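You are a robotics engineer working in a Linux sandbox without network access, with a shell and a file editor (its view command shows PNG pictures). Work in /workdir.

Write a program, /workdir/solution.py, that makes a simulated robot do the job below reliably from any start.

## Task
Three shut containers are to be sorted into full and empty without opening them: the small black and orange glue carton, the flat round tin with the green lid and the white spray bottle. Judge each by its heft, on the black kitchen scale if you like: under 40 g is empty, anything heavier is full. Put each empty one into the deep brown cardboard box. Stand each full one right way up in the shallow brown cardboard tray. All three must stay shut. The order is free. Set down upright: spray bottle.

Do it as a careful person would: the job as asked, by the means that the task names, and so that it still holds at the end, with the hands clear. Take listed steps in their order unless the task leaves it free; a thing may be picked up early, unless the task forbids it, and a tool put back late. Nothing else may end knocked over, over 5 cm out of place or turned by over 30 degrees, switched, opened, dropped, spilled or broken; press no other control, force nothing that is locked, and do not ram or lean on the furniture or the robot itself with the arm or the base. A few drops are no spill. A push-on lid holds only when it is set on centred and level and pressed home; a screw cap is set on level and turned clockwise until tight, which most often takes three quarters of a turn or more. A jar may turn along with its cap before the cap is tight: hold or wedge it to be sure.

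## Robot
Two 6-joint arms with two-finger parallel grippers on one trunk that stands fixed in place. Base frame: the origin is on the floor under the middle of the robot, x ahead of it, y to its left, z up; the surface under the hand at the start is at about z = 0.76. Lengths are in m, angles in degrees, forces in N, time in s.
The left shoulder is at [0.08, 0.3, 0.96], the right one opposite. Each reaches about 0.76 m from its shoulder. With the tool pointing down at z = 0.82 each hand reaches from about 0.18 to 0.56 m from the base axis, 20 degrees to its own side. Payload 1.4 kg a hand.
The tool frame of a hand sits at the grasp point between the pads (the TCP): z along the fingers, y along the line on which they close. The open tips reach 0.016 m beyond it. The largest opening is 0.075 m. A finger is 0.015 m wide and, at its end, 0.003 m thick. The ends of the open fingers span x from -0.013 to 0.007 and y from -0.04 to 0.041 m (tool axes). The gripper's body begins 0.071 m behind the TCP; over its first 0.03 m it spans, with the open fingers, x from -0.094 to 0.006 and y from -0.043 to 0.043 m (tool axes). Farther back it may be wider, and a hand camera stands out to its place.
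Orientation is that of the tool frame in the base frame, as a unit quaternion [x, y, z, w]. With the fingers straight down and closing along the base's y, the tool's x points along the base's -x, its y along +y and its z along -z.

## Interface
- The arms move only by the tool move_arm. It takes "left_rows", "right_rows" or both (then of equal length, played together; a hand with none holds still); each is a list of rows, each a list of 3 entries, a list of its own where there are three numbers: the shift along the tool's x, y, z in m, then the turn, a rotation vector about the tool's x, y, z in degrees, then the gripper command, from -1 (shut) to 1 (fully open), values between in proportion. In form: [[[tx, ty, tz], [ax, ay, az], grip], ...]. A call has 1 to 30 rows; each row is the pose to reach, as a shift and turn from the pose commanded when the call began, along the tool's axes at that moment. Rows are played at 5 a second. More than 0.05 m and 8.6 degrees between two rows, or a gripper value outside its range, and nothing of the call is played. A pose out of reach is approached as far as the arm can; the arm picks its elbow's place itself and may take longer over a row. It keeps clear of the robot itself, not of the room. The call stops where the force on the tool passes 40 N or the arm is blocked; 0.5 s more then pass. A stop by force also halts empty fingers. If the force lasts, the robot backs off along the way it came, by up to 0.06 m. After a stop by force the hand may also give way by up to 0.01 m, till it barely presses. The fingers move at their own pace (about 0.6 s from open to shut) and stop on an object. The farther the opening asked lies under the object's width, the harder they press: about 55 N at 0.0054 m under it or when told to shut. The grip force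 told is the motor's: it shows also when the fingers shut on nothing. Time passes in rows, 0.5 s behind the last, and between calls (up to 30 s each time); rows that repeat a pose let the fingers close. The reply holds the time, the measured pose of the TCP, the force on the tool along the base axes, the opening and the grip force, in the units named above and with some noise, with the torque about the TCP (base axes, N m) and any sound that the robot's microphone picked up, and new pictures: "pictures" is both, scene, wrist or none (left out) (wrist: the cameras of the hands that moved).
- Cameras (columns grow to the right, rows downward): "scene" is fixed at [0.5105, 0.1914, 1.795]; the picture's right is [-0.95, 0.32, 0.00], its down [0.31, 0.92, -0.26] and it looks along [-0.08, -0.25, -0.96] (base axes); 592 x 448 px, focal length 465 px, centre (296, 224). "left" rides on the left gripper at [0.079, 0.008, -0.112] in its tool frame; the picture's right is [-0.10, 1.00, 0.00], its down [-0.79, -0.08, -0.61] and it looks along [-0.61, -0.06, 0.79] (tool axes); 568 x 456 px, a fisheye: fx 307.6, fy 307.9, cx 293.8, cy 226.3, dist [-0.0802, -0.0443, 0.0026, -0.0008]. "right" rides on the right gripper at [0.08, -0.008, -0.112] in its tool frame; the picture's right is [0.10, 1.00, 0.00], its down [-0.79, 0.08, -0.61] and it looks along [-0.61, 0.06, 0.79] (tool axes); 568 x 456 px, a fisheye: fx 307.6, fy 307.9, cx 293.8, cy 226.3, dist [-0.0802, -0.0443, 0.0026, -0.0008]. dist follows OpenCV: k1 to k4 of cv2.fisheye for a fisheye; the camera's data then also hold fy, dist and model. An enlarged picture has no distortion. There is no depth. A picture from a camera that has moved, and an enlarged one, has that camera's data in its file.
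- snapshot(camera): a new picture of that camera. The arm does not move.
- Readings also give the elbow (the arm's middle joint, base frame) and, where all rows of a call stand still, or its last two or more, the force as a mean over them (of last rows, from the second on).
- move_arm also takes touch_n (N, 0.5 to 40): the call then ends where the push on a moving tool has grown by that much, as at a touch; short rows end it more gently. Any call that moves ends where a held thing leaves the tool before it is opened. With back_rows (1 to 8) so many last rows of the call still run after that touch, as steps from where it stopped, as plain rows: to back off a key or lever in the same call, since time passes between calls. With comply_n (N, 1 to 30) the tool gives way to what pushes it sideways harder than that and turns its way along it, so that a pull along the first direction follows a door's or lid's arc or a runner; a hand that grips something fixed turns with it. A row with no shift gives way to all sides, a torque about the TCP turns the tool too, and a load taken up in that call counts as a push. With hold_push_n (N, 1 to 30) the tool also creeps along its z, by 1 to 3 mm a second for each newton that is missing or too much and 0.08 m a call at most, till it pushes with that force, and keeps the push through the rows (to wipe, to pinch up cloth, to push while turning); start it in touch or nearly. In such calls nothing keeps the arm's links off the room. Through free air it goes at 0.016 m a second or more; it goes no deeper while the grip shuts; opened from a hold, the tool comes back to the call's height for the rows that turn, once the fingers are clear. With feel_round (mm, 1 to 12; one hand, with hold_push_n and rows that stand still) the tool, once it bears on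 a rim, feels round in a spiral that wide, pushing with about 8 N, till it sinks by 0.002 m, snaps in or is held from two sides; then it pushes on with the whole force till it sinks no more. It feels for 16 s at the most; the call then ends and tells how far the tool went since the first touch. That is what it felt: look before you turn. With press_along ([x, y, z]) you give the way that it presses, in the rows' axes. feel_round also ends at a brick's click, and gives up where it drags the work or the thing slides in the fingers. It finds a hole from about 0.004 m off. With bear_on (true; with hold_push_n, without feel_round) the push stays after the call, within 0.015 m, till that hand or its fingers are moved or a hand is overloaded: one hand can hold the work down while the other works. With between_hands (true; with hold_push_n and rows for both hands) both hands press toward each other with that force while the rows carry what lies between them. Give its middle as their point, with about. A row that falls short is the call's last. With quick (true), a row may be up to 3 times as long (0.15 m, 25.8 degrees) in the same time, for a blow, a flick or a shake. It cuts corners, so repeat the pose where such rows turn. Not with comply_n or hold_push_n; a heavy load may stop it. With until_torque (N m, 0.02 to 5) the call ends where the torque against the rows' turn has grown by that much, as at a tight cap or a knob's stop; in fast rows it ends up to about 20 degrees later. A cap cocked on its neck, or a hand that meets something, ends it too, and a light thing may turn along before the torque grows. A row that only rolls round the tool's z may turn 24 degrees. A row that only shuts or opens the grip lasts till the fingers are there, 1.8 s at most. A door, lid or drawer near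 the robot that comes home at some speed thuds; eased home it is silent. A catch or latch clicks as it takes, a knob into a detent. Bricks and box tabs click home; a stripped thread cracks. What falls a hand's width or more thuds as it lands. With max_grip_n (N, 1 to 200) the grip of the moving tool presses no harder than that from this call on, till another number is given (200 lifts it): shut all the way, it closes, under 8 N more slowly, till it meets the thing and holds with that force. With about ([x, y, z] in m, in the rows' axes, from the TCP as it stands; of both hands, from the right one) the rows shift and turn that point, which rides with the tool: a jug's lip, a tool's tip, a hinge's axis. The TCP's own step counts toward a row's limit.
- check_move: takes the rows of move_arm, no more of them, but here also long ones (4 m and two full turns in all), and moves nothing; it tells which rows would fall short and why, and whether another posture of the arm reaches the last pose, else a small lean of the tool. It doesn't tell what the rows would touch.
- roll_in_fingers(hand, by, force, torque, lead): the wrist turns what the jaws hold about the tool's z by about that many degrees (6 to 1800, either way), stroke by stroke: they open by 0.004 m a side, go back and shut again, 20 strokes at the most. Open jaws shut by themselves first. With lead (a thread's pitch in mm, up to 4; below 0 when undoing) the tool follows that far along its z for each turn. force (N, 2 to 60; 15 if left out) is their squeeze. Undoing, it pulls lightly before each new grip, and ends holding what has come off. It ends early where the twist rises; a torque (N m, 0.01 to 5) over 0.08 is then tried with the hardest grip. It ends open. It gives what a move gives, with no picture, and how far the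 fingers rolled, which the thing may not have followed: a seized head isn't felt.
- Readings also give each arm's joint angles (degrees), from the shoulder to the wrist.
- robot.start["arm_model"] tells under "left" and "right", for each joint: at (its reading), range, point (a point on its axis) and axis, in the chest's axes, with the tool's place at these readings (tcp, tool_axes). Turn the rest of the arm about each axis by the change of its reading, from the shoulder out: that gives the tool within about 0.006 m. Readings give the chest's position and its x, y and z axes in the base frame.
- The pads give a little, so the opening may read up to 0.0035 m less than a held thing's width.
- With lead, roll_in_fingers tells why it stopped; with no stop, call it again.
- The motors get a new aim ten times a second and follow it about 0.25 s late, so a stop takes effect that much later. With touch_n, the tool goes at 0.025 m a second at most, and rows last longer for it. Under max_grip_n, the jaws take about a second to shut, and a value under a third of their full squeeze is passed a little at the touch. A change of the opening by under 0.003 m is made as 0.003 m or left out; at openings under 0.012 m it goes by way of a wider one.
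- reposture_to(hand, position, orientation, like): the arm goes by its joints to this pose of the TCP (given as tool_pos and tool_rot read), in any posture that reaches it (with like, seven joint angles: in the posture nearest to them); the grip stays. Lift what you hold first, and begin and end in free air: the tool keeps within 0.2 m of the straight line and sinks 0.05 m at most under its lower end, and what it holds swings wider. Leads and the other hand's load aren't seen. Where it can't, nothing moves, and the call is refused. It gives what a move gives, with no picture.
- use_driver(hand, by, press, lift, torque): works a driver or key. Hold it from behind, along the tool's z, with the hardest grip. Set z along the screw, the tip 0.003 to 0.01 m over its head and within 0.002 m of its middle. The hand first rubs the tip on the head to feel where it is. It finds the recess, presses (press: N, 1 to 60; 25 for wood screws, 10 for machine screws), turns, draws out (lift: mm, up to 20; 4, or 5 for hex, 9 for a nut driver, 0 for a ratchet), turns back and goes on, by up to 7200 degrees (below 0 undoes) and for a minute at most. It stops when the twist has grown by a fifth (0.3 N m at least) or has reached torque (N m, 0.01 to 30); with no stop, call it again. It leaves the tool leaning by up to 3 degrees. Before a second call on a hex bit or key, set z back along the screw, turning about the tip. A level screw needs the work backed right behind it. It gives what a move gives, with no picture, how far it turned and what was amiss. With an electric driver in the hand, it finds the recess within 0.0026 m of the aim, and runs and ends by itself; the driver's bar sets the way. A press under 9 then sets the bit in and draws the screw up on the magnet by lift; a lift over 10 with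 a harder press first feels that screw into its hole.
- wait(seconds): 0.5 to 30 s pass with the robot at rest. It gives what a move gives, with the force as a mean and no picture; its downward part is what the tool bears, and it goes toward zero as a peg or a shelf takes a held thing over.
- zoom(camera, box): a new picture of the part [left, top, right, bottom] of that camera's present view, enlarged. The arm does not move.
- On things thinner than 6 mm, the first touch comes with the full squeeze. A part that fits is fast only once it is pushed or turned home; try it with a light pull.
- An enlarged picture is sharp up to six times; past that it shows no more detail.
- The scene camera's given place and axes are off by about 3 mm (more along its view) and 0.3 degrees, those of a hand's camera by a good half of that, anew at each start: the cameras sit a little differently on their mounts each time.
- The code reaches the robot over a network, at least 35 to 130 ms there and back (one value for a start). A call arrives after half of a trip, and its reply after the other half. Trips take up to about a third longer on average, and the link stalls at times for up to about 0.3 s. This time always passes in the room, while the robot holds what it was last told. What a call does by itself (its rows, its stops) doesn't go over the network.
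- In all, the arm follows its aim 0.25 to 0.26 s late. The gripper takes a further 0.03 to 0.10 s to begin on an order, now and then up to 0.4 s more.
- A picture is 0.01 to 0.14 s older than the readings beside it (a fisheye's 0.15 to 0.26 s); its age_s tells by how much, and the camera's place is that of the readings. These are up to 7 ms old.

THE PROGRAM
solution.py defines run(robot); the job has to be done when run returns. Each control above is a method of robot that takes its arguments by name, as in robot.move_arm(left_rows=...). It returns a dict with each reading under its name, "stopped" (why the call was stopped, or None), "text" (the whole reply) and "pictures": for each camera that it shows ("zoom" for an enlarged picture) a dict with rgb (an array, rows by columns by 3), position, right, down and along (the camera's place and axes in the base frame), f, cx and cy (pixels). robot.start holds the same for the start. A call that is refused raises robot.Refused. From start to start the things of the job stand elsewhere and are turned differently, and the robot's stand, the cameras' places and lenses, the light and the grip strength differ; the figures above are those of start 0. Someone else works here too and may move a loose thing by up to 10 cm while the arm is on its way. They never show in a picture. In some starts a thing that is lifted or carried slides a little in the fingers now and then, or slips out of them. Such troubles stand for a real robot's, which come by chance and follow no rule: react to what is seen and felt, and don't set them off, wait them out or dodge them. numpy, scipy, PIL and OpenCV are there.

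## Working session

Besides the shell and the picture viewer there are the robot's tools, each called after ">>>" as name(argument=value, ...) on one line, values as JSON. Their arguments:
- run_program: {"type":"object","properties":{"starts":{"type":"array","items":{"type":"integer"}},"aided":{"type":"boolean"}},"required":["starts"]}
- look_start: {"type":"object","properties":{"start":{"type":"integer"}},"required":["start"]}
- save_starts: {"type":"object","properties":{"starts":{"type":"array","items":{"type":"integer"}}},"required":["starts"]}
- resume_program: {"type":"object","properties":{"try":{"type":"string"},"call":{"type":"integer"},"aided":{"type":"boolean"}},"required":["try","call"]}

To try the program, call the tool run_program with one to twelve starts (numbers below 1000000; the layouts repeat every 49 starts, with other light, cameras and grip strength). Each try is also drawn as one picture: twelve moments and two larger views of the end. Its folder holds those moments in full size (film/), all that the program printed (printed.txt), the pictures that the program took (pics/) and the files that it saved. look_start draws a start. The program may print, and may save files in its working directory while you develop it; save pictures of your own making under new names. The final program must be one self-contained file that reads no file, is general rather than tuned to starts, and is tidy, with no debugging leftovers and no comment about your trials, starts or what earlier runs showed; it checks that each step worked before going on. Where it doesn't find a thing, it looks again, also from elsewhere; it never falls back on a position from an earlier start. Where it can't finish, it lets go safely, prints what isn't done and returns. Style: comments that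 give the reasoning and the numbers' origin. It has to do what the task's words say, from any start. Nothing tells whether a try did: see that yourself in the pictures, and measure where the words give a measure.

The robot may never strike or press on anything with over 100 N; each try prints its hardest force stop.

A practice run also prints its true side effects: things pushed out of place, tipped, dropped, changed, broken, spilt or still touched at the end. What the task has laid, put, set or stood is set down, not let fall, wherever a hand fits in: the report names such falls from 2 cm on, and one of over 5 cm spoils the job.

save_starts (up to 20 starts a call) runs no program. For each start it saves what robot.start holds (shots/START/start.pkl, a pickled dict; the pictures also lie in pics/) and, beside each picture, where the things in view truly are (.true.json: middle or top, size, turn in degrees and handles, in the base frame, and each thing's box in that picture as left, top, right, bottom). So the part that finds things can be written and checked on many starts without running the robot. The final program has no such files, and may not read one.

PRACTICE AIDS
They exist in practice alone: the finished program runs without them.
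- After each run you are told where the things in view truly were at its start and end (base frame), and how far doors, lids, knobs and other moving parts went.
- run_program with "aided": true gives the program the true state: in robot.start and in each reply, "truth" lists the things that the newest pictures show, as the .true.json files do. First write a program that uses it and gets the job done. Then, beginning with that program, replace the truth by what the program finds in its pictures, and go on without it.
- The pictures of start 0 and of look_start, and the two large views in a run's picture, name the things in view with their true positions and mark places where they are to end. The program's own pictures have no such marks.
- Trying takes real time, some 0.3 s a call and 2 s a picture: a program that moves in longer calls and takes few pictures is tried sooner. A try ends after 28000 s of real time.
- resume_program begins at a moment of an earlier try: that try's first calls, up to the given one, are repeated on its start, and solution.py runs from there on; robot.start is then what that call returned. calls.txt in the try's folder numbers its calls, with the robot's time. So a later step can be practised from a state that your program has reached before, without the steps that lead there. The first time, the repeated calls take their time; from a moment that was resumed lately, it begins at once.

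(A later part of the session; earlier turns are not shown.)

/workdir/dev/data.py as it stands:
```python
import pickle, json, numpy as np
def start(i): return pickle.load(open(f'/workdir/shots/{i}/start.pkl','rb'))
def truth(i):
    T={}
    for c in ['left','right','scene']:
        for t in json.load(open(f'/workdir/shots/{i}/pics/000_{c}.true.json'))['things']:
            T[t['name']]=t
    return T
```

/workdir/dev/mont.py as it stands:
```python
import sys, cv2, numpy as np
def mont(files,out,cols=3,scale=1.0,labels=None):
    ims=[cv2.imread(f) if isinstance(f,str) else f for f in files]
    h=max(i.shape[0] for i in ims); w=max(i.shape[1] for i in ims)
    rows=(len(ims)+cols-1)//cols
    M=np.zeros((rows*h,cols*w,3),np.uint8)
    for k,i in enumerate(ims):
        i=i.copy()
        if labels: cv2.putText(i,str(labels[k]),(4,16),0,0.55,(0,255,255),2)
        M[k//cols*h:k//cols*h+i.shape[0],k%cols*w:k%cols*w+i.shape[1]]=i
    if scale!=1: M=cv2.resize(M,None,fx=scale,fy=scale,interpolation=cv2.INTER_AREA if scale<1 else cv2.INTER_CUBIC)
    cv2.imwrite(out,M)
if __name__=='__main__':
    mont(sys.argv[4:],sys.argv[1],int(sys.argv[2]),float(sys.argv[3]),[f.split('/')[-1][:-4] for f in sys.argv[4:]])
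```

```bash
cd /workdir; python3 -c "
import sys; sys.path.insert(0,'dev')
from data import *
from collections import defaultdict
S=defaultdict(list)
for i in range(60):
    for c in ['left','right','scene']:
        for t in json.load(open(f'/workdir/shots/{i}/pics/000_{c}.true.json'))['things']:
            S[t['name']].append(t)
for n,l in S.items():
    c=np.array([t.get('centre',t.get('top')) for t in l])
    print(n,len(l),c.min(0),c.max(0),set(tuple(t.get('size',[])) for t in l), set(t.get('tilt') for t in l))
for i in [0,1,2,3,4,5]:
    s=start(i)
    for c in ['left','right']:
        p=s['pictures'][c]; print(i,c,p['f'],p['cx'],p['cy'],p['dist'],p['rgb'].shape, s[c+'_joint angles'])
    print(s['pictures']['scene']['rgb'].shape)
"
```

```text
glue box 180 [ 0.352 -0.198  0.773] [0.547 0.116 0.773] {(0.132, 0.04, 0.026)} {0}
packing box 180 [ 0.37  -0.325  0.802] [ 0.581 -0.138  0.802] {(0.235, 0.125, 0.085)} {0}
needle tin 150 [ 0.5   -0.1    0.768] [0.65  0.    0.768] {(0.058, 0.058, 0.015)} {0}
carton lid 180 [0.384 0.147 0.764] [0.587 0.398 0.764] {(0.238, 0.128)} {None}
spray bottle 180 [ 0.388 -0.121  0.895] [0.741 0.189 0.895] {(0.111, 0.058, 0.27)} {0}
glue box flap 180 [ 0.32  -0.214  0.777] [0.555 0.161 0.777] {()} {None}
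box lid 174 [0.384 0.147 0.772] [0.587 0.398 0.772] {(0.244, 0.134, 0.025)} {0}
kitchen scale 177 [ 0.43  -0.52   0.769] [ 0.58  -0.42   0.769] {(0.17, 0.22, 0.018)} {0}
kitchen scale tare button 177 [ 0.344 -0.575  0.779] [ 0.494 -0.475  0.779] {()} {None}
tin lid 180 [ 0.5   -0.1    0.774] [0.65  0.    0.774] {(0.066, 0.066, 0.01)} {0}
mixing cup 114 [0.6   0.25  0.781] [0.75  0.35  0.781] {(0.044, 0.043, 0.042)} {0}
slotted base 177 [ 0.62  -0.36   0.763] [ 0.77  -0.26   0.763] {(0.1, 0.05, 0.006)} {0}
glue cap 108 [0.67  0.306 0.771] [0.82  0.406 0.771] {(0.014, 0.014, 0.016)} {83}
spray bottle trigger 159 [ 0.419 -0.158  0.985] [0.741 0.192 0.985] {()} {None}
napkin holder 246 [ 0.665 -0.127  0.797] [0.815 0.225 0.797] {(0.1, 0.05, 0.075)} {0}
engraved panel 111 [ 0.658 -0.523  0.761] [ 0.758 -0.423  0.761] {(0.1, 0.074, 0.003)} {0}
plain panel 48 [ 0.648 -0.647  0.761] [ 0.748 -0.547  0.761] {(0.1, 0.074, 0.003)} {0}
glue tube 15 [0.707 0.325 0.766] [0.807 0.375 0.766] {(0.019, 0.03, 0.092)} {83}
0 left 307.6 293.8 226.3 [-0.0802 -0.0443  0.0026 -0.0008] (456, 568, 3) [-0.2, 26.6, 0.0, 92.9, 61.3, 90.5, -0.3]
0 right 307.6 293.8 226.3 [-0.0802 -0.0443  0.0026 -0.0008] (456, 568, 3) [0.2, 26.8, 0.0, 93.3, 59.9, 90.3, -0.3]
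(448, 592, 3)
1 left 307.6 293.8 226.3 [-0.0802 -0.0443  0.0026 -0.0008] (456, 568, 3) [35.8, -0.4, 0.0, 92.5, 87.5, 90.3, 35.7]
1 right 307.6 293.8 226.3 [-0.0802 -0.0443  0.0026 -0.0008] (456, 568, 3) [0.2, 26.8, 0.0, 93.2, 59.7, 89.6, -0.2]
(448, 592, 3)
2 left 307.6 293.8 226.3 [-0.0802 -0.0443  0.0026 -0.0008] (456, 568, 3) [0.3, 26.7, 0.0, 93.2, 60.0, 89.5, -0.3]
2 right 307.6 293.8 226.3 [-0.0802 -0.0443  0.0026 -0.0008] (456, 568, 3) [0.3, 26.8, 0.0, 93.2, 59.8, 90.4, -0.3]
(448, 592, 3)
3 left 307.6 293.8 226.3 [-0.0802 -0.0443  0.0026 -0.0008] (456, 568, 3) [0.2, 26.8, 0.0, 93.1, 59.6, 89.5, -0.2]
3 right 307.6 293.8 226.3 [-0.0802 -0.0443  0.0026 -0.0008] (456, 568, 3) [0.2, 26.8, 0.0, 93.3, 59.8, 90.4, -0.3]
(448, 592, 3)
4 left 307.6 293.8 226.3 [-0.0802 -0.0443  0.0026 -0.0008] (456, 568, 3) [35.3, -1.3, 0.0, 93.5, 87.6, 90.3, 35.3]
4 right 307.6 293.8 226.3 [-0.0802 -0.0443  0.0026 -0.0008] (456, 568, 3) [0.2, 26.7, 0.0, 93.4, 59.7, 89.6, -0.3]
(448, 592, 3)
5 left 307.6 293.8 226.3 [-0.0802 -0.0443  0.0026 -0.0008] (456, 568, 3) [-0.2, 26.7, 0.0, 93.1, 59.8, 89.7, -0.2]
5 right 307.6 293.8 226.3 [-0.0802 -0.0443  0.0026 -0.0008] (456, 568, 3) [0.3, 26.8, 0.0, 93.4, 60.5, 89.6, -0.3]
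(448, 592, 3)
```

>>> look_start(start=2)

```text
time_s: 0.0
left_tool_pos: [0.397, 0.2969, 0.8851]
left_tool_rot: [0.005, 1.0, -0.004, 0.0]
left_contact_force: [-0.7, -0.4, -0.1]
left_torque: [-0.04, -0.01, -0.03]
left_finger_gap: 0.0749
left_gripper_force: 0.1
left_joint angles: [0.3, 26.7, 0.0, 93.2, 60.0, 89.5, -0.3]
left_elbow: [0.1991, 0.299, 1.1961]
right_tool_pos: [0.398, -0.2997, 0.8844]
right_tool_rot: [-0.005, 1.0, -0.004, 0.002]
right_contact_force: [0.5, 0.2, -0.2]
right_torque: [0.02, -0.03, -0.02]
right_finger_gap: 0.0749
right_gripper_force: 0.1
right_joint angles: [0.3, 26.8, 0.0, 93.2, 59.8, 90.4, -0.3]
right_elbow: [0.1991, -0.2989, 1.1962]
chest position: [-0.0001, -0.0, 0.9599]
chest axes: [[1.0, 0.0, 0.0], [0.0, 1.0, 0.0], [0.0, 0.0, 1.0]]
pictures: runs/004_start2/pics/000_scene.png, runs/004_start2/pics/000_right.png, runs/004_start2/pics/000_left.png
```

>>> look_start(start=5)

```text
time_s: 0.0
left_tool_pos: [0.3983, 0.3005, 0.8856]
left_tool_rot: [0.0, 1.0, -0.003, 0.003]
left_contact_force: [-0.5, 0.7, 0.0]
left_torque: [-0.01, -0.03, -0.05]
left_finger_gap: 0.075
left_gripper_force: 0.0
left_joint angles: [-0.2, 26.7, 0.0, 93.1, 59.8, 89.7, -0.2]
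left_elbow: [0.1989, 0.3008, 1.196]
right_tool_pos: [0.3939, -0.2976, 0.8843]
right_tool_rot: [-0.005, 1.0, 0.003, -0.006]
right_contact_force: [-0.7, -0.2, 0.0]
right_torque: [0.02, 0.0, 0.0]
right_finger_gap: 0.075
right_gripper_force: 0.0
right_joint angles: [0.3, 26.8, 0.0, 93.4, 60.5, 89.6, -0.3]
right_elbow: [0.1989, -0.299, 1.1961]
chest position: [-0.0002, 0.0001, 0.96]
chest axes: [[1.0, 0.0, 0.0], [0.0, 1.0, 0.0], [0.0, 0.0, 1.0]]
pictures: runs/005_start5/pics/000_scene.png, runs/005_start5/pics/000_right.png, runs/005_start5/pics/000_left.png
```

```bash
cd /workdir; python3 dev/mont.py dev/m.png 3 1 runs/004_start2/pics/000_{scene,left,right}.png runs/005_start5/pics/000_{scene,left,right}.png; ls runs runs/*
```

```text
runs:
004_start2
005_start5

runs/004_start2:
pics

runs/005_start5:
pics
```

View /workdir/dev/m.png

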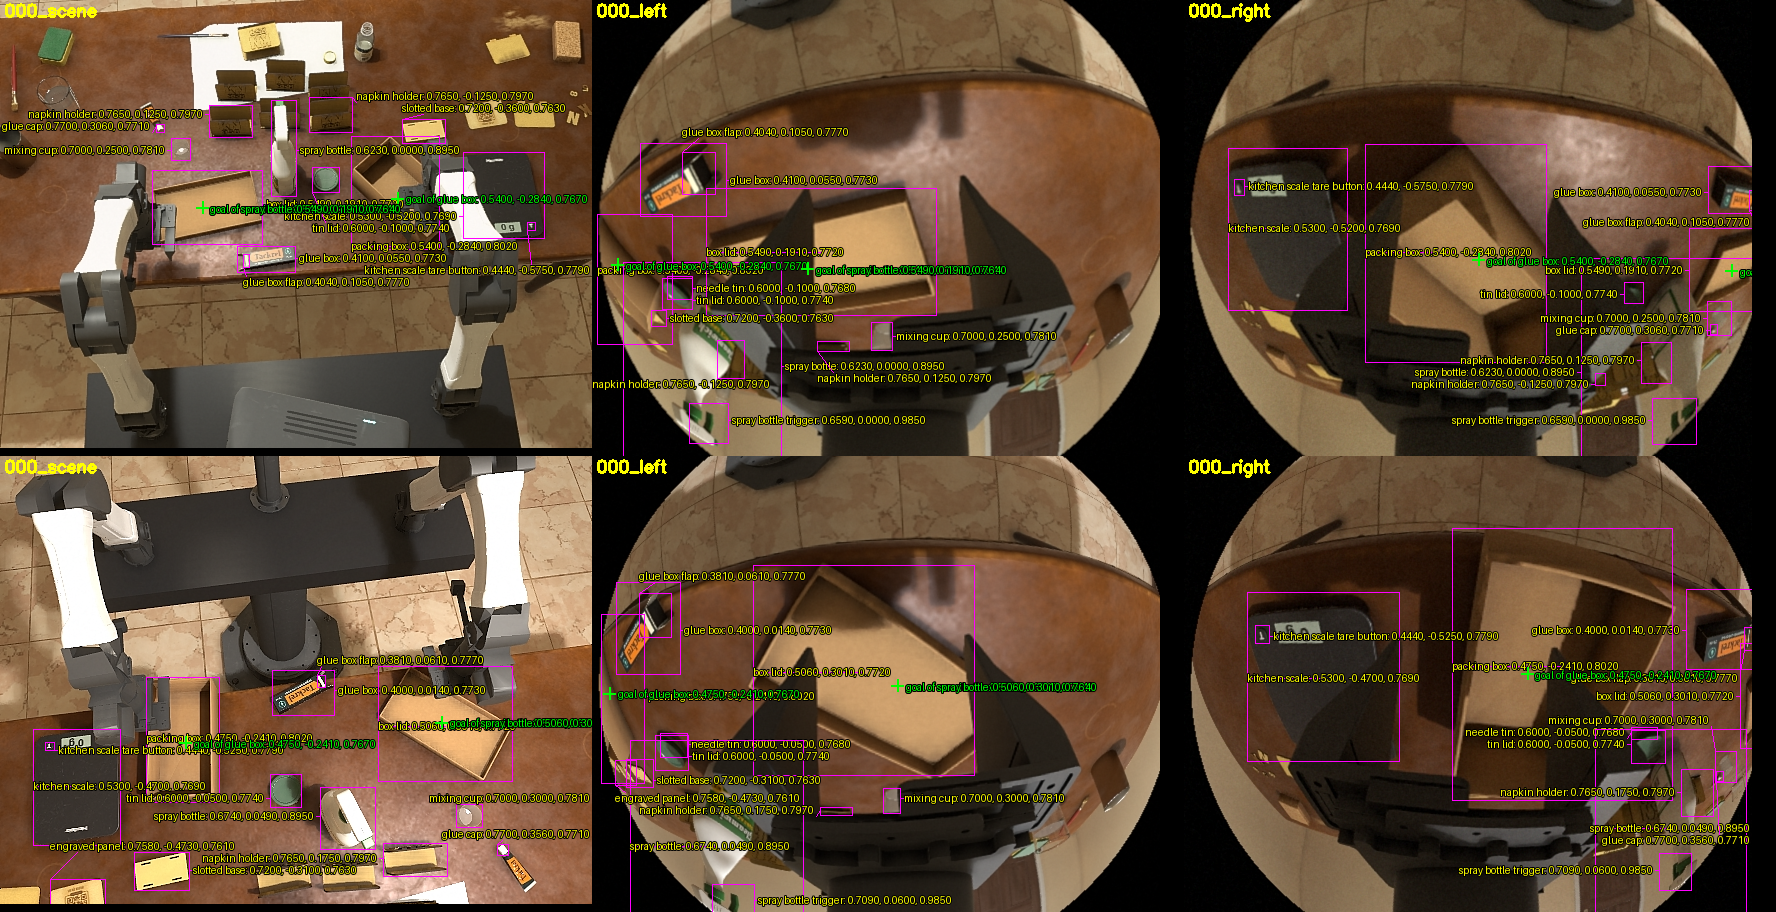

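```bash
cd /workdir; cat > dev/kin.py <<'E'
import numpy as np
from scipy.spatial.transform import Rotation as Rot
class Kin:
    def __init__(s,m,chest=(0,0,0.96)):
        idx=[0,1,3,4,5,6]; s.idx=idx
        s.at=np.radians(np.array(m['at'])[idx]); s.rng=np.radians(np.array(m['range'])[idx])
        s.pt=np.array(m['point'])[idx]+chest; ax=np.array(m['axis'])[idx]; s.ax=ax/np.linalg.norm(ax,axis=1)[:,None]
        s.tcp=np.array(m['tcp'])+chest; s.R=Rot.from_matrix(np.array(m['tool_axes']).T).as_matrix()
    def fk(s,q,full=False):
        R=np.eye(3); t=np.zeros(3); P=[];A=[]
        for i in range(6):
            P.append(R@s.pt[i]+t); A.append(R@s.ax[i])
            Ri=Rot.from_rotvec(s.ax[i]*(q[i]-s.at[i])).as_matrix()
            t=t+R@(s.pt[i]-Ri@s.pt[i]); R=R@Ri
        p=R@s.tcp+t; Rt=R@s.R
        return (p,Rt,np.array(P),np.array(A)) if full else (p,Rt)
E
python3 -c "
import sys; sys.path.insert(0,'dev')
from data import *; from kin import *
np.set_printoptions(precision=4,suppress=True)
for i in [0,1]:
  for h in ['left','right']:
    k=Kin(start(i)['arm_model'][h])
    p,R,P,A=k.fk(np.radians([0,0,90,0,90,0]),True); print(h,p,R,P,A,sep='\n')
"
cat > solution.py <<'E'
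import numpy as np, cv2, json
def proj(c,p):
    d=np.array(p)-c['position']; x,y,z=d@c['right'],d@c['down'],d@c['along']
    return c['cx']+c['f']*x/z, c['cy']+c['f']*y/z
def run(robot):
    s=robot.start
    print(s.keys()); print(s.get('truth'))
    T={t['name']:t for t in s['truth']} if isinstance(s['truth'],list) else None
    c=s['pictures']['scene']
    for n,r in [('glue box',50),('tin lid',45),('spray bottle',70),('kitchen scale',75)]:
        u,v=proj(c,T[n]['centre'])
        z=robot.zoom(camera='scene',box=[max(0,int(u-r)),max(0,int(v-r)),min(592,int(u+r)),min(448,int(v+r))])
        print(z['text'],{k:(v if k!='rgb' else v.shape) for k,v in z['pictures']['zoom'].items()})
    z=robot.zoom(camera='left',box=[0,0,568,456])
    print(z['text'],{k:(v if k!='rgb' else v.shape) for k,v in z['pictures']['zoom'].items()})
    z=robot.zoom(camera='left',box=[170,110,400,340])
    print(z['text'],{k:(v if k!='rgb' else v.shape) for k,v in z['pictures']['zoom'].items()})
    z=robot.zoom(camera='right',box=[20,100,170,250])
    print(z['text'],{k:(v if k!='rgb' else v.shape) for k,v in z['pictures']['zoom'].items()})
    r=robot.move_arm(left_rows=[[[0,0,-0.03*k],[0,0,0],1] for k in (1,2,3)])
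    print(r)
    r=robot.check_move(left_rows=[[[0,0,-0.3],[0,0,0],1]])
    print(r)
    r=robot.wait(seconds=1)
    print(r)
E
```

```text
left
[0.5652 0.3    1.24  ]
[[ 0.0001  0.      1.    ]
 [ 0.0001  1.     -0.    ]
 [-1.      0.0001  0.0001]]
[[0.06   0.3    0.9191]
 [0.08   0.3    0.96  ]
 [0.08   0.2999 1.224 ]
 [0.325  0.3    1.284 ]
 [0.3989 0.3    1.3235]
 [0.4343 0.3    1.284 ]]
[[ 0.      0.     -1.    ]
 [ 0.      1.      0.    ]
 [ 0.      1.      0.    ]
 [ 0.      1.      0.    ]
 [-0.0001  0.      1.    ]
 [-1.      0.     -0.0001]]
right
[ 0.5653 -0.2999  1.24  ]
[[-0.     -0.0001  1.    ]
 [-0.0001  1.      0.0001]
 [-1.     -0.0001 -0.    ]]
[[ 0.06   -0.3     0.9191]
 [ 0.08   -0.3     0.96  ]
 [ 0.08   -0.3     1.224 ]
 [ 0.325  -0.3     1.284 ]
 [ 0.399  -0.3     1.3235]
 [ 0.4343 -0.3     1.284 ]]
[[ 0.      0.      1.    ]
 [-0.      1.      0.    ]
 [-0.      1.      0.    ]
 [-0.      1.      0.    ]
 [-0.     -0.     -1.    ]
 [ 1.      0.0001 -0.    ]]
left
[0.5653 0.3    1.24  ]
[[-0.0001 -0.      1.    ]
 [-0.      1.      0.    ]
 [-1.     -0.     -0.0001]]
[[0.06   0.3    0.9191]
 [0.08   0.3    0.96  ]
 [0.08   0.3    1.224 ]
 [0.325  0.3    1.284 ]
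 [0.399  0.3    1.3235]
 [0.4343 0.3    1.284 ]]
[[ 0.      0.     -1.    ]
 [-0.      1.      0.    ]
 [-0.      1.     -0.    ]
 [-0.      1.      0.    ]
 [ 0.0001 -0.0001  1.    ]
 [-1.      0.      0.0001]]
right
[ 0.5654 -0.3001  1.24  ]
[[ 0.0001  0.0001  1.    ]
 [-0.0001  1.     -0.0001]
 [-1.     -0.0001  0.0001]]
[[ 0.06   -0.3     0.9191]
 [ 0.08   -0.3     0.96  ]
 [ 0.08   -0.3     1.224 ]
 [ 0.325  -0.3     1.284 ]
 [ 0.3991 -0.3001  1.3235]
 [ 0.4343 -0.3     1.284 ]]
[[ 0.      0.      1.    ]
 [ 0.0001  1.      0.    ]
 [ 0.0001  1.     -0.    ]
 [ 0.0001  1.     -0.    ]
 [ 0.0001 -0.     -1.    ]
 [ 1.     -0.0001  0.0001]]
```

>>> run_program(starts=[13], aided=true)

```text
start 13: the program ran to its end; ended at 4 s after 10 calls; force stops 0; side effects: none; picture: runs/006_start13/film.png
truly, at the start (base frame, m): glue box middle [0.471, 0.004, 0.773], turned 84.0 degrees; packing box middle [0.483, -0.239, 0.802], turned -56.0 degrees; needle tin middle [0.55, -0.05, 0.768], turned 90.0 degrees; carton lid top [0.452, 0.32, 0.764], turned -45.0 degrees; spray bottle middle [0.568, 0.081, 0.895], turned -50.0 degrees; box lid middle [0.452, 0.32, 0.772], turned -45.0 degrees; kitchen scale middle [0.48, -0.47, 0.769], turned -90.0 degrees; kitchen scale tare button middle [0.394, -0.525, 0.779], slid to -0.0 (shut 0.0, open 0.002); spray bottle trigger middle [0.545, 0.109, 0.985], turned to -0.0 degrees (shut 0.0, open 20.0); mixing cup middle [0.65, 0.3, 0.781], turned 90.0 degrees; glue box flap middle [0.465, -0.046, 0.777], turned to 90.0 degrees (shut 90.0, open 0.0); slotted base middle [0.67, -0.31, 0.763], turned 94.0 degrees; tin lid middle [0.55, -0.05, 0.774], turned 90.0 degrees; glue cap middle [0.72, 0.356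, 0.771], turned -144.0 degrees; napkin holder middle [0.715, 0.175, 0.797], turned 88.0 degrees; engraved panel middle [0.708, -0.473, 0.761], turned 96.0 degrees
truly, at the end (base frame, m): glue box middle [0.471, 0.004, 0.773], turned 84.0 degrees; packing box middle [0.483, -0.239, 0.802], turned -56.0 degrees; needle tin middle [0.55, -0.05, 0.768], turned 90.0 degrees; carton lid top [0.452, 0.32, 0.764], turned -45.0 degrees; spray bottle middle [0.568, 0.081, 0.895], turned -50.0 degrees; box lid middle [0.452, 0.32, 0.772], turned -45.0 degrees; kitchen scale middle [0.48, -0.47, 0.769], turned -90.0 degrees; spray bottle trigger middle [0.545, 0.109, 0.985], turned to -0.0 degrees (shut 0.0, open 20.0); kitchen scale tare button middle [0.394, -0.525, 0.779], slid to -0.0 (shut 0.0, open 0.002); glue box flap middle [0.465, -0.046, 0.777], turned to 90.0 degrees (shut 90.0, open 0.0); slotted base middle [0.67, -0.31, 0.763], turned 94.0 degrees; tin lid middle [0.55, -0.05, 0.774], turned 90.0 degrees; mixing cup middle [0.65, 0.3, 0.781], turned 90.0 degrees; engraved panel middle [0.708, -0.473, 0.761], turned 96.0 degrees; glue cap middle [0.72, 0.356, 0.771], turned -144.0 degrees; napkin holder middle [0.715, 0.175, 0.797], turned 88.0 degrees
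truly, parts that move: kitchen scale tare button slides from 0 (shut) to 2 (open) mm: -0 at the start, -0 to -0 on the way, -0 at the end; spray bottle trigger turns from 0 (shut) to 20 (open) degrees: -0 at the start, -0 to -0 on the way, -0 at the end; glue box flap turns from 90 (shut) to 0 (open) degrees: 90 at the start, 90 to 90 on the way, 90 at the end
chest axes': [[1.0, 0.0, 0.0], [0.0, 1.0, 0.0], [0.0, 0.0, 1.0]], 'truth': [{'name': 'glue box', 'centre': [0.471, 0.004, 0.773], 'size': [0.132, 0.04, 0.026], 'yaw': 84.0, 'tilt': 0, 'foot_top_z': [0.76, 0.786]}, {'name': 'packing box', 'centre': [0.483, -0.239, 0.802], 'size': [0.235, 0.125, 0.085], 'yaw': -56.0, 'tilt': 0, 'foot_top_z': [0.76, 0.845]}, {'name': 'needle tin', 'centre': [0.55, -0.05, 0.768], 'size': [0.058, 0.058, 0.015], 'yaw': 90.0, 'tilt': 0, 'foot_top_z': [0.76, 0.775]}, {'name': 'carton lid', 'top': [0.452, 0.32, 0.764], 'size': [0.238, 0.128], 'yaw': -45.0}, {'name': 'spray bottle', 'centre': [0.568, 0.081, 0.895], 'size': [0.111, 0.058, 0.27], 'yaw': -50.0, 'tilt': 0, 'foot_top_z': [0.76, 1.03]}, {'name': 'box lid', 'centre': [0.452, 0.32, 0.772], 'size': [0.244, 0.134, 0.025], 'yaw': -45.0, 'tilt': 0, 'foot_top_z': [0.76, 0.785]}, {'name': 'kitchen scale', 'centre': [0.48, -0.47, 0.769], 'size': [0.17, 0.22, 0.018], 'yaw': -90.0, 'tilt': 0, 'foot_top_z': [0.76, 0.778]}, {'name': 'spray bottle trigger', 'centre': [0.545, 0.109, 0.985], 'handles': [[0.541, 0.114, 0.98]], 'moves': 'turns', 'axis': [-0.77, -0.64, 0.0], 'pivot': [0.548, 0.106, 1.008], 'now': -0.0, 'shut_open': [0.0, 20.0]}, {'name': 'kitchen scale tare button', 'centre': [0.394, -0.525, 0.779], 'handles': [[0.394, -0.525, 0.781]], 'moves': 'slides', 'axis': [0.0, 0.0, -1.0], 'now': -0.0, 'shut_open': [0.0, 0.002]}, {'name': 'glue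 box flap', 'centre': [0.465, -0.046, 0.777], 'handles': [[0.466, -0.043, 0.787]], 'moves': 'turns', 'axis': [-0.99, 0.11, 0.0], 'pivot': [0.465, -0.048, 0.761], 'now': 90.0, 'shut_open': [90.0, 0.0]}, {'name': 'slotted base', 'centre': [0.67, -0.31, 0.763], 'size': [0.1, 0.05, 0.006], 'yaw': 94.0, 'tilt': 0, 'foot_top_z': [0.76, 0.765]}, {'name': 'tin lid', 'centre': [0.55, -0.05, 0.774], 'size': [0.066, 0.066, 0.01], 'yaw': 90.0, 'tilt': 0, 'foot_top_z': [0.769, 0.779]}, {'name': 'mixing cup', 'centre': [0.65, 0.3, 0.781], 'size': [0.044, 0.043, 0.042], 'yaw': 90.0, 'tilt': 0, 'foot_top_z': [0.76, 0.802]}, {'name': 'engraved panel', 'centre': [0.708, -0.473, 0.761], 'size': [0.1, 0.074, 0.003], 'yaw': 96.0, 'tilt': 0, 'foot_top_z': [0.76, 0.763]}, {'name': 'glue cap', 'centre': [0.72, 0.356, 0.771], 'size': [0.014, 0.014, 0.016], 'yaw': -144.0, 'tilt': 83, 'foot_top_z': [0.763, 0.779]}, {'name': 'napkin holder', 'centre': [0.715, 0.175, 0.797], 'size': [0.1, 0.05, 0.075], 'yaw': 88.0, 'tilt': 0, 'foot_top_z': [0.76, 0.834]}], 'pictures': {}}
```

```bash
cd /workdir; ls -R runs/006_start13; cat runs/006_start13/calls.txt; cut -c1-1500 runs/006_start13/printed.txt | tail -n +3; python3 dev/mont.py dev/m.png 4 1 runs/006_start13/pics/*zoom*.png
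```

```text
runs/006_start13:
calls.txt
film
film.png
pics
printed.txt
solution.py

runs/006_start13/film:
00_0s.png
01_0s.png
02_0s.png
03_0s.png
04_0s.png
05_0s.png
06_4s.png
07_4s.png
08_4s.png
09_4s.png
10_4s.png
11_4s.png

runs/006_start13/pics:
000_left.json
000_left.png
000_right.json
000_right.png
000_scene.json
000_scene.png
001_zoom.json
001_zoom.png
002_zoom.json
002_zoom.png
003_zoom.json
003_zoom.png
004_zoom.json
004_zoom.png
005_zoom.json
005_zoom.png
006_zoom.json
006_zoom.png
007_zoom.json
007_zoom.png
1 0.1 s zoom
2 0.2 s zoom
3 0.3 s zoom
4 0.4 s zoom
5 0.6 s zoom
6 0.7 s zoom
7 0.8 s zoom
8 2.0 s move_arm
9 2.1 s check_move
10 3.7 s wait
4.48 times; it has an f, cx and cy of its own {'position': array([ 1.1437, -0.1209,  1.5213]), 'right': array([0.1429, 0.9897, 0.    ]), 'down': array([ 0.6163, -0.089 , -0.7825]), 'along': array([-0.7744,  0.1118, -0.6227]), 'f': 2643.2, 'cx': 224.3, 'cy': -197.1, 'age_s': 0.125, 'rgb': (448, 592, 3)}
4.98 times; it has an f, cx and cy of its own {'position': array([ 1.1437, -0.1209,  1.5213]), 'right': array([0.1429, 0.9897, 0.    ]), 'down': array([ 0.6163, -0.089 , -0.7825]), 'along': array([-0.7744,  0.1118, -0.6227]), 'f': 2936.9, 'cx': 345.8, 'cy': -443.0, 'age_s': 0.111, 'rgb': (448, 592, 3)}
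3.20 times; it has an f, cx and cy of its own {'position': array([ 1.1437, -0.1209,  1.5213]), 'right': array([0.1429, 0.9897, 0.    ]), 'down': array([ 0.6163, -0.089 , -0.7825]), 'along': array([-0.7744,  0.1118, -0.6227]), 'f': 1888.0, 'cx': 40.0, 'cy': -32.0, 'age_s': 0.121, 'rgb': (448, 592, 3)}
2.99 times; it has an f, cx and cy of its own {'position': array([ 1.1437, -0.1209,  1.5213]), 'right': array([0.1429, 0.9897, 0.    ]), 'down': array([ 0.6163, -0.089 , -0.7825]), 'along': array([-0.7744,  0.1118, -0.6227]), 'f': 1762.1, 'cx': 884.1, 'cy': -167.3, 'age_s': 0.107, 'rgb': (448, 592, 3)}
0.43 times; it has an f, cx and cy of its own {'position': array([0.3188, 0.3098, 0.998 ]), 'right': array([ 0.0957,  0.9954, -0.0086]), 'down': array([ 0.7852, -0.0702,  0.6152]), 'along': array([ 0.6118, -0.0657, -0.7882]), 'f': 132.4, 'cx': 283.8, 'cy': 283.8, 'age_s': 0.22, 'rgb': (568, 568, 3)}
2.14 times; it has an f, cx and cy of its own {'position': array([0.3188, 0.3098, 0.998 ]), 'right': array([ 0.0957,  0.9954, -0.0086]), 'down': array([ 0.7852, -0.0702,  0.6152]), 'along': array([ 0.6118, -0.0657, -0.7882]), 'f': 656.8, 'cx': 308.8, 'cy': 287.5, 'age_s': 0.24, 'rgb': (568, 568, 3)}
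0.81 times; it has an f, cx and cy of its own {'position': array([ 0.3193, -0.3058,  0.9961]), 'right': array([-0.1081,  0.9941,  0.0064]), 'down': array([0.7838, 0.0812, 0.6158]), 'along': array([ 0.6116,  0.0716, -0.7879]), 'f': 248.2, 'cx': 532.1, 'cy': 532.1, 'age_s': 0.204, 'rgb': (568, 568, 3)}
{'stopped': None, 'text': "time_s: 2.0\nleft_tool_pos: [0.3965, 0.3017, 0.9694]\nleft_tool_rot: [-0.002, 1.0, -0.004, -0.005]\nleft_contact_force: [0.8, -0.3, -2.5]\nleft_torque: [0.03, -0.04, 0.0]\nleft_finger_gap: 0.0751\nleft_gripper_force: 0.1\nleft_joint angles: [-0.5, 24.9, 0.0, 76.6, 79.1, 89.5, -0.4]\nleft_elbow: [0.1911, 0.301, 1.1992]\nright_tool_pos: [0.3978, -0.2972, 0.8842]\nright_tool_rot: [-0.005, 1.0, 0.004, 0.002]\nright_contact_force: [0.3, 0.1, 0.0]\nright_torque: [0.02, 0.0, -0.01]\nright_finger_gap: 0.0751\nright_gripper_force: 0.1\nright_joint angles: [0.3, 26.8, 0.0, 93.3, 59.7, 89.6, -0.3]\nright_elbow: [0.1991, -0.2992, 1.1959]\nleft joints allow a turn about the tool's z of: [120.0, -120.0]\nchest position: [-0.0, -0.0, 0.9599]\nchest axes: [[1.0, 0.0, 0.0], [0.0, 1.0, 0.0], [0.0, 0.0, 1.0]]", 'time_s': 2.0, 'left_tool_pos': [0.3965, 0.3017, 0.9694], 'left_tool_rot': [-0.002, 1.0, -0.004, -0.005], 'left_contact_force': [0.8, -0.3, -2.5], 'left_torque': [0.03, -0.04, 0.0], 'left_finger_gap': 0.0751, 'left_gripper_force': 0.1, 'left_joint angles': [-0.5, 24.9, 0.0, 76.6, 79.1, 89.5, -0.4], 'left_elbow': [0.1911, 0.301, 1.1992], 'right_tool_pos': [0.3978, -0.2972, 0.8842], 'right_tool_rot': [-0.005, 1.0, 0.004, 0.002], 'right_contact_force': [0.3, 0.1, 0.0], 'right_torque': [0.02, 0.0, -0.01], 'right_finger_gap': 0.0751, 'right_gripper_force': 0.1, 'right_joint angles': [0.3, 26.8, 0.0, 93.3, 59.7, 89.6, -0.3], 'right_elbow': [0.1991, -0.2992, 1.1959],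 
{'stopped': None, 'text': 'left hand would fall short: row 1 (row 1: joint 4 at its end (1 is at the shoulder); short by 0.266 m and 0.0 degrees; no clear posture reaches the last pose from here)', 'left hand would fall short': 'row 1 (row 1: joint 4 at its end (1 is at the shoulder); short by 0.266 m and 0.0 degrees; no clear posture reaches the last pose from here)', 'truth': [{'name': 'glue box', 'centre': [0.471, 0.004, 0.773], 'size': [0.132, 0.04, 0.026], 'yaw': 84.0, 'tilt': 0, 'foot_top_z': [0.76, 0.786]}, {'name': 'packing box', 'centre': [0.483, -0.239, 0.802], 'size': [0.235, 0.125, 0.085], 'yaw': -56.0, 'tilt': 0, 'foot_top_z': [0.76, 0.845]}, {'name': 'needle tin', 'centre': [0.55, -0.05, 0.768], 'size': [0.058, 0.058, 0.015], 'yaw': 90.0, 'tilt': 0, 'foot_top_z': [0.76, 0.775]}, {'name': 'carton lid', 'top': [0.452, 0.32, 0.764], 'size': [0.238, 0.128], 'yaw': -45.0}, {'name': 'spray bottle', 'centre': [0.568, 0.081, 0.895], 'size': [0.111, 0.058, 0.27], 'yaw': -50.0, 'tilt': 0, 'foot_top_z': [0.76, 1.03]}, {'name': 'box lid', 'centre': [0.452, 0.32, 0.772], 'size': [0.244, 0.134, 0.025], 'yaw': -45.0, 'tilt': 0, 'foot_top_z': [0.76, 0.785]}, {'name': 'kitchen scale', 'centre': [0.48, -0.47, 0.769], 'size': [0.17, 0.22, 0.018], 'yaw': -90.0, 'tilt': 0, 'foot_top_z': [0.76, 0.778]}, {'name': 'spray bottle trigger', 'centre': [0.545, 0.109, 0.985], 'handles': [[0.541, 0.114, 0.98]], 'moves': 'turns', 'axis': [-0.77, -0.64, 0.0], 'pivot': [0.548, 0.106, 1.008], 'no
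{'stopped': None, 'text': 'time_s: 3.7\nleft_tool_pos: [0.3966, 0.3013, 0.9695]\nleft_tool_rot: [-0.001, 1.0, -0.004, -0.005]\nleft_contact_force: [-1.0, -0.4, -1.8]\nleft_mean force: [-0.93, -0.18, -1.85]\nleft_torque: [0.03, 0.01, -0.02]\nleft_finger_gap: 0.0751\nleft_gripper_force: 0.0\nleft_joint angles: [-0.4, 24.9, 0.0, 76.6, 79.1, 89.5, -0.3]\nleft_elbow: [0.1911, 0.301, 1.1992]\nright_tool_pos: [0.3978, -0.2972, 0.8842]\nright_tool_rot: [-0.005, 1.0, 0.004, 0.002]\nright_contact_force: [0.3, 1.2, 0.4]\nright_mean force: [-0.02, 0.15, 0.38]\nright_torque: [0.03, 0.0, -0.05]\nright_finger_gap: 0.0751\nright_gripper_force: 0.0\nright_joint angles: [0.3, 26.8, 0.0, 93.3, 59.7, 89.6, -0.3]\nright_elbow: [0.1991, -0.2992, 1.1959]\nchest position: [-0.0, -0.0, 0.9599]\nchest axes: [[1.0, 0.0, 0.0], [0.0, 1.0, 0.0], [0.0, 0.0, 1.0]]', 'time_s': 3.7, 'left_tool_pos': [0.3966, 0.3013, 0.9695], 'left_tool_rot': [-0.001, 1.0, -0.004, -0.005], 'left_contact_force': [-1.0, -0.4, -1.8], 'left_mean force': [-0.93, -0.18, -1.85], 'left_torque': [0.03, 0.01, -0.02], 'left_finger_gap': 0.0751, 'left_gripper_force': 0.0, 'left_joint angles': [-0.4, 24.9, 0.0, 76.6, 79.1, 89.5, -0.3], 'left_elbow': [0.1911, 0.301, 1.1992], 'right_tool_pos': [0.3978, -0.2972, 0.8842], 'right_tool_rot': [-0.005, 1.0, 0.004, 0.002], 'right_contact_force': [0.3, 1.2, 0.4], 'right_mean force': [-0.02, 0.15, 0.38], 'right_torque': [0.03, 0.0, -0.05], 'right_finger_gap': 0.0751, 'right_gripper_force': 0.0, 'righ
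```

View /workdir/dev/m.png

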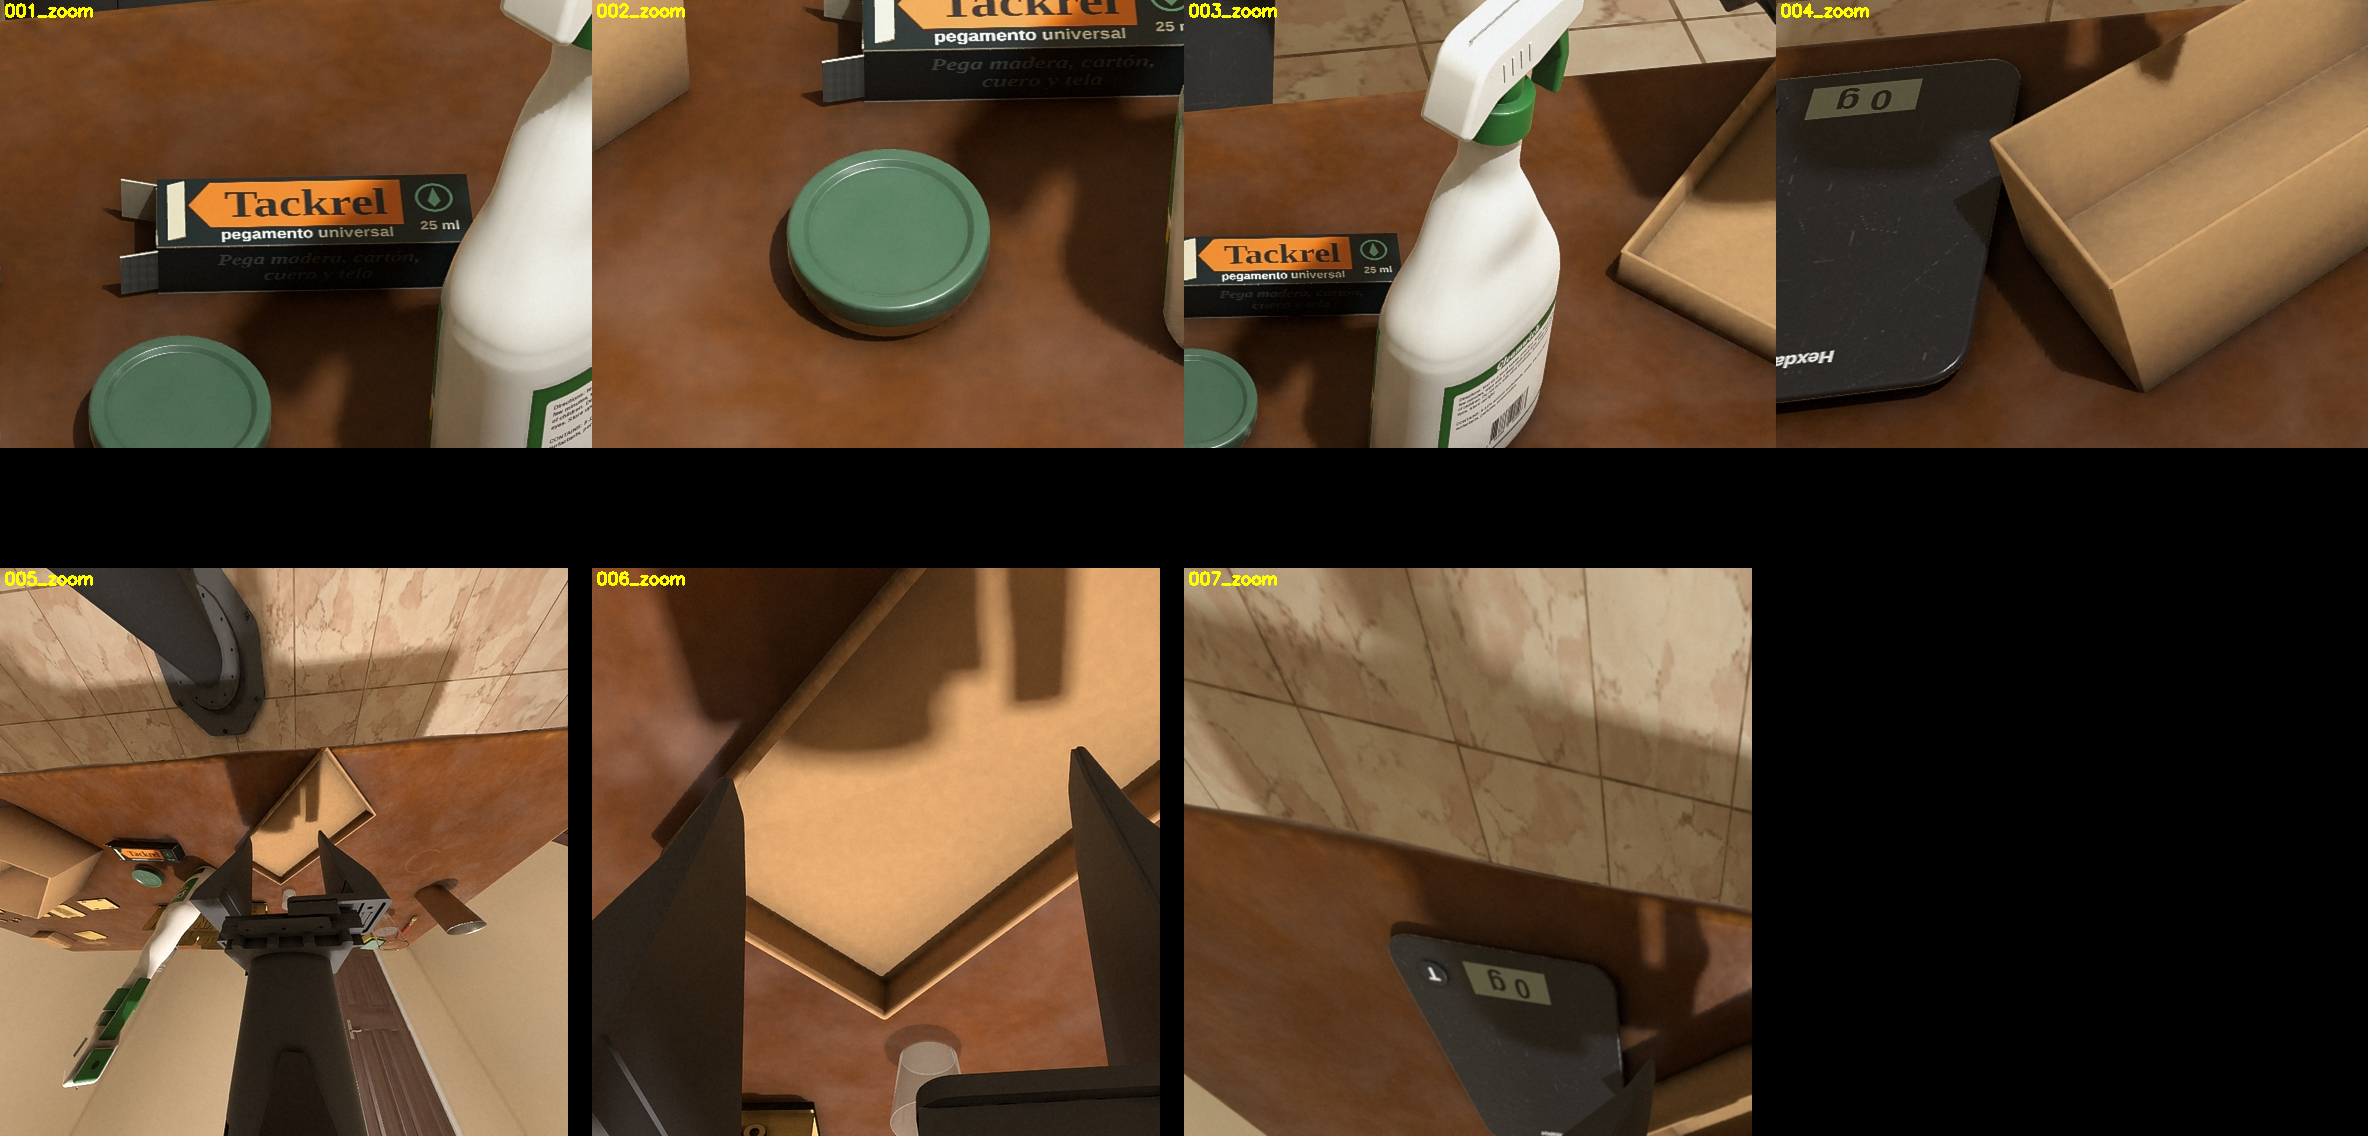

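```bash
cd /workdir; cat > dev/cover.py <<'E'
import sys; sys.path.insert(0,'dev')
from data import *; import cv2
from mont import mont
def proj(c,p):
    d=np.array(p)-c['position']; x,y,z=d@c['right'],d@c['down'],d@c['along']
    return np.stack([c['cx']+c['f']*x/z, c['cy']+c['f']*y/z],-1)
ims=[]
for i in range(60):
    c=start(i)['pictures']['scene']
    X,Y=np.meshgrid(np.arange(0.95,0.2,-0.004),np.arange(0.65,-0.75,-0.004),indexing='ij')
    uv=proj(c,np.stack([X,Y,X*0+0.76],-1)).astype(np.float32)
    ims.append(cv2.remap(c['rgb'][:,:,::-1].copy(),uv[...,0]-.5,uv[...,1]-.5,cv2.INTER_LINEAR))
mont(ims,'dev/m.png',6,1,list(range(60)))
E
python3 dev/cover.py
```

```text
(no output)
```

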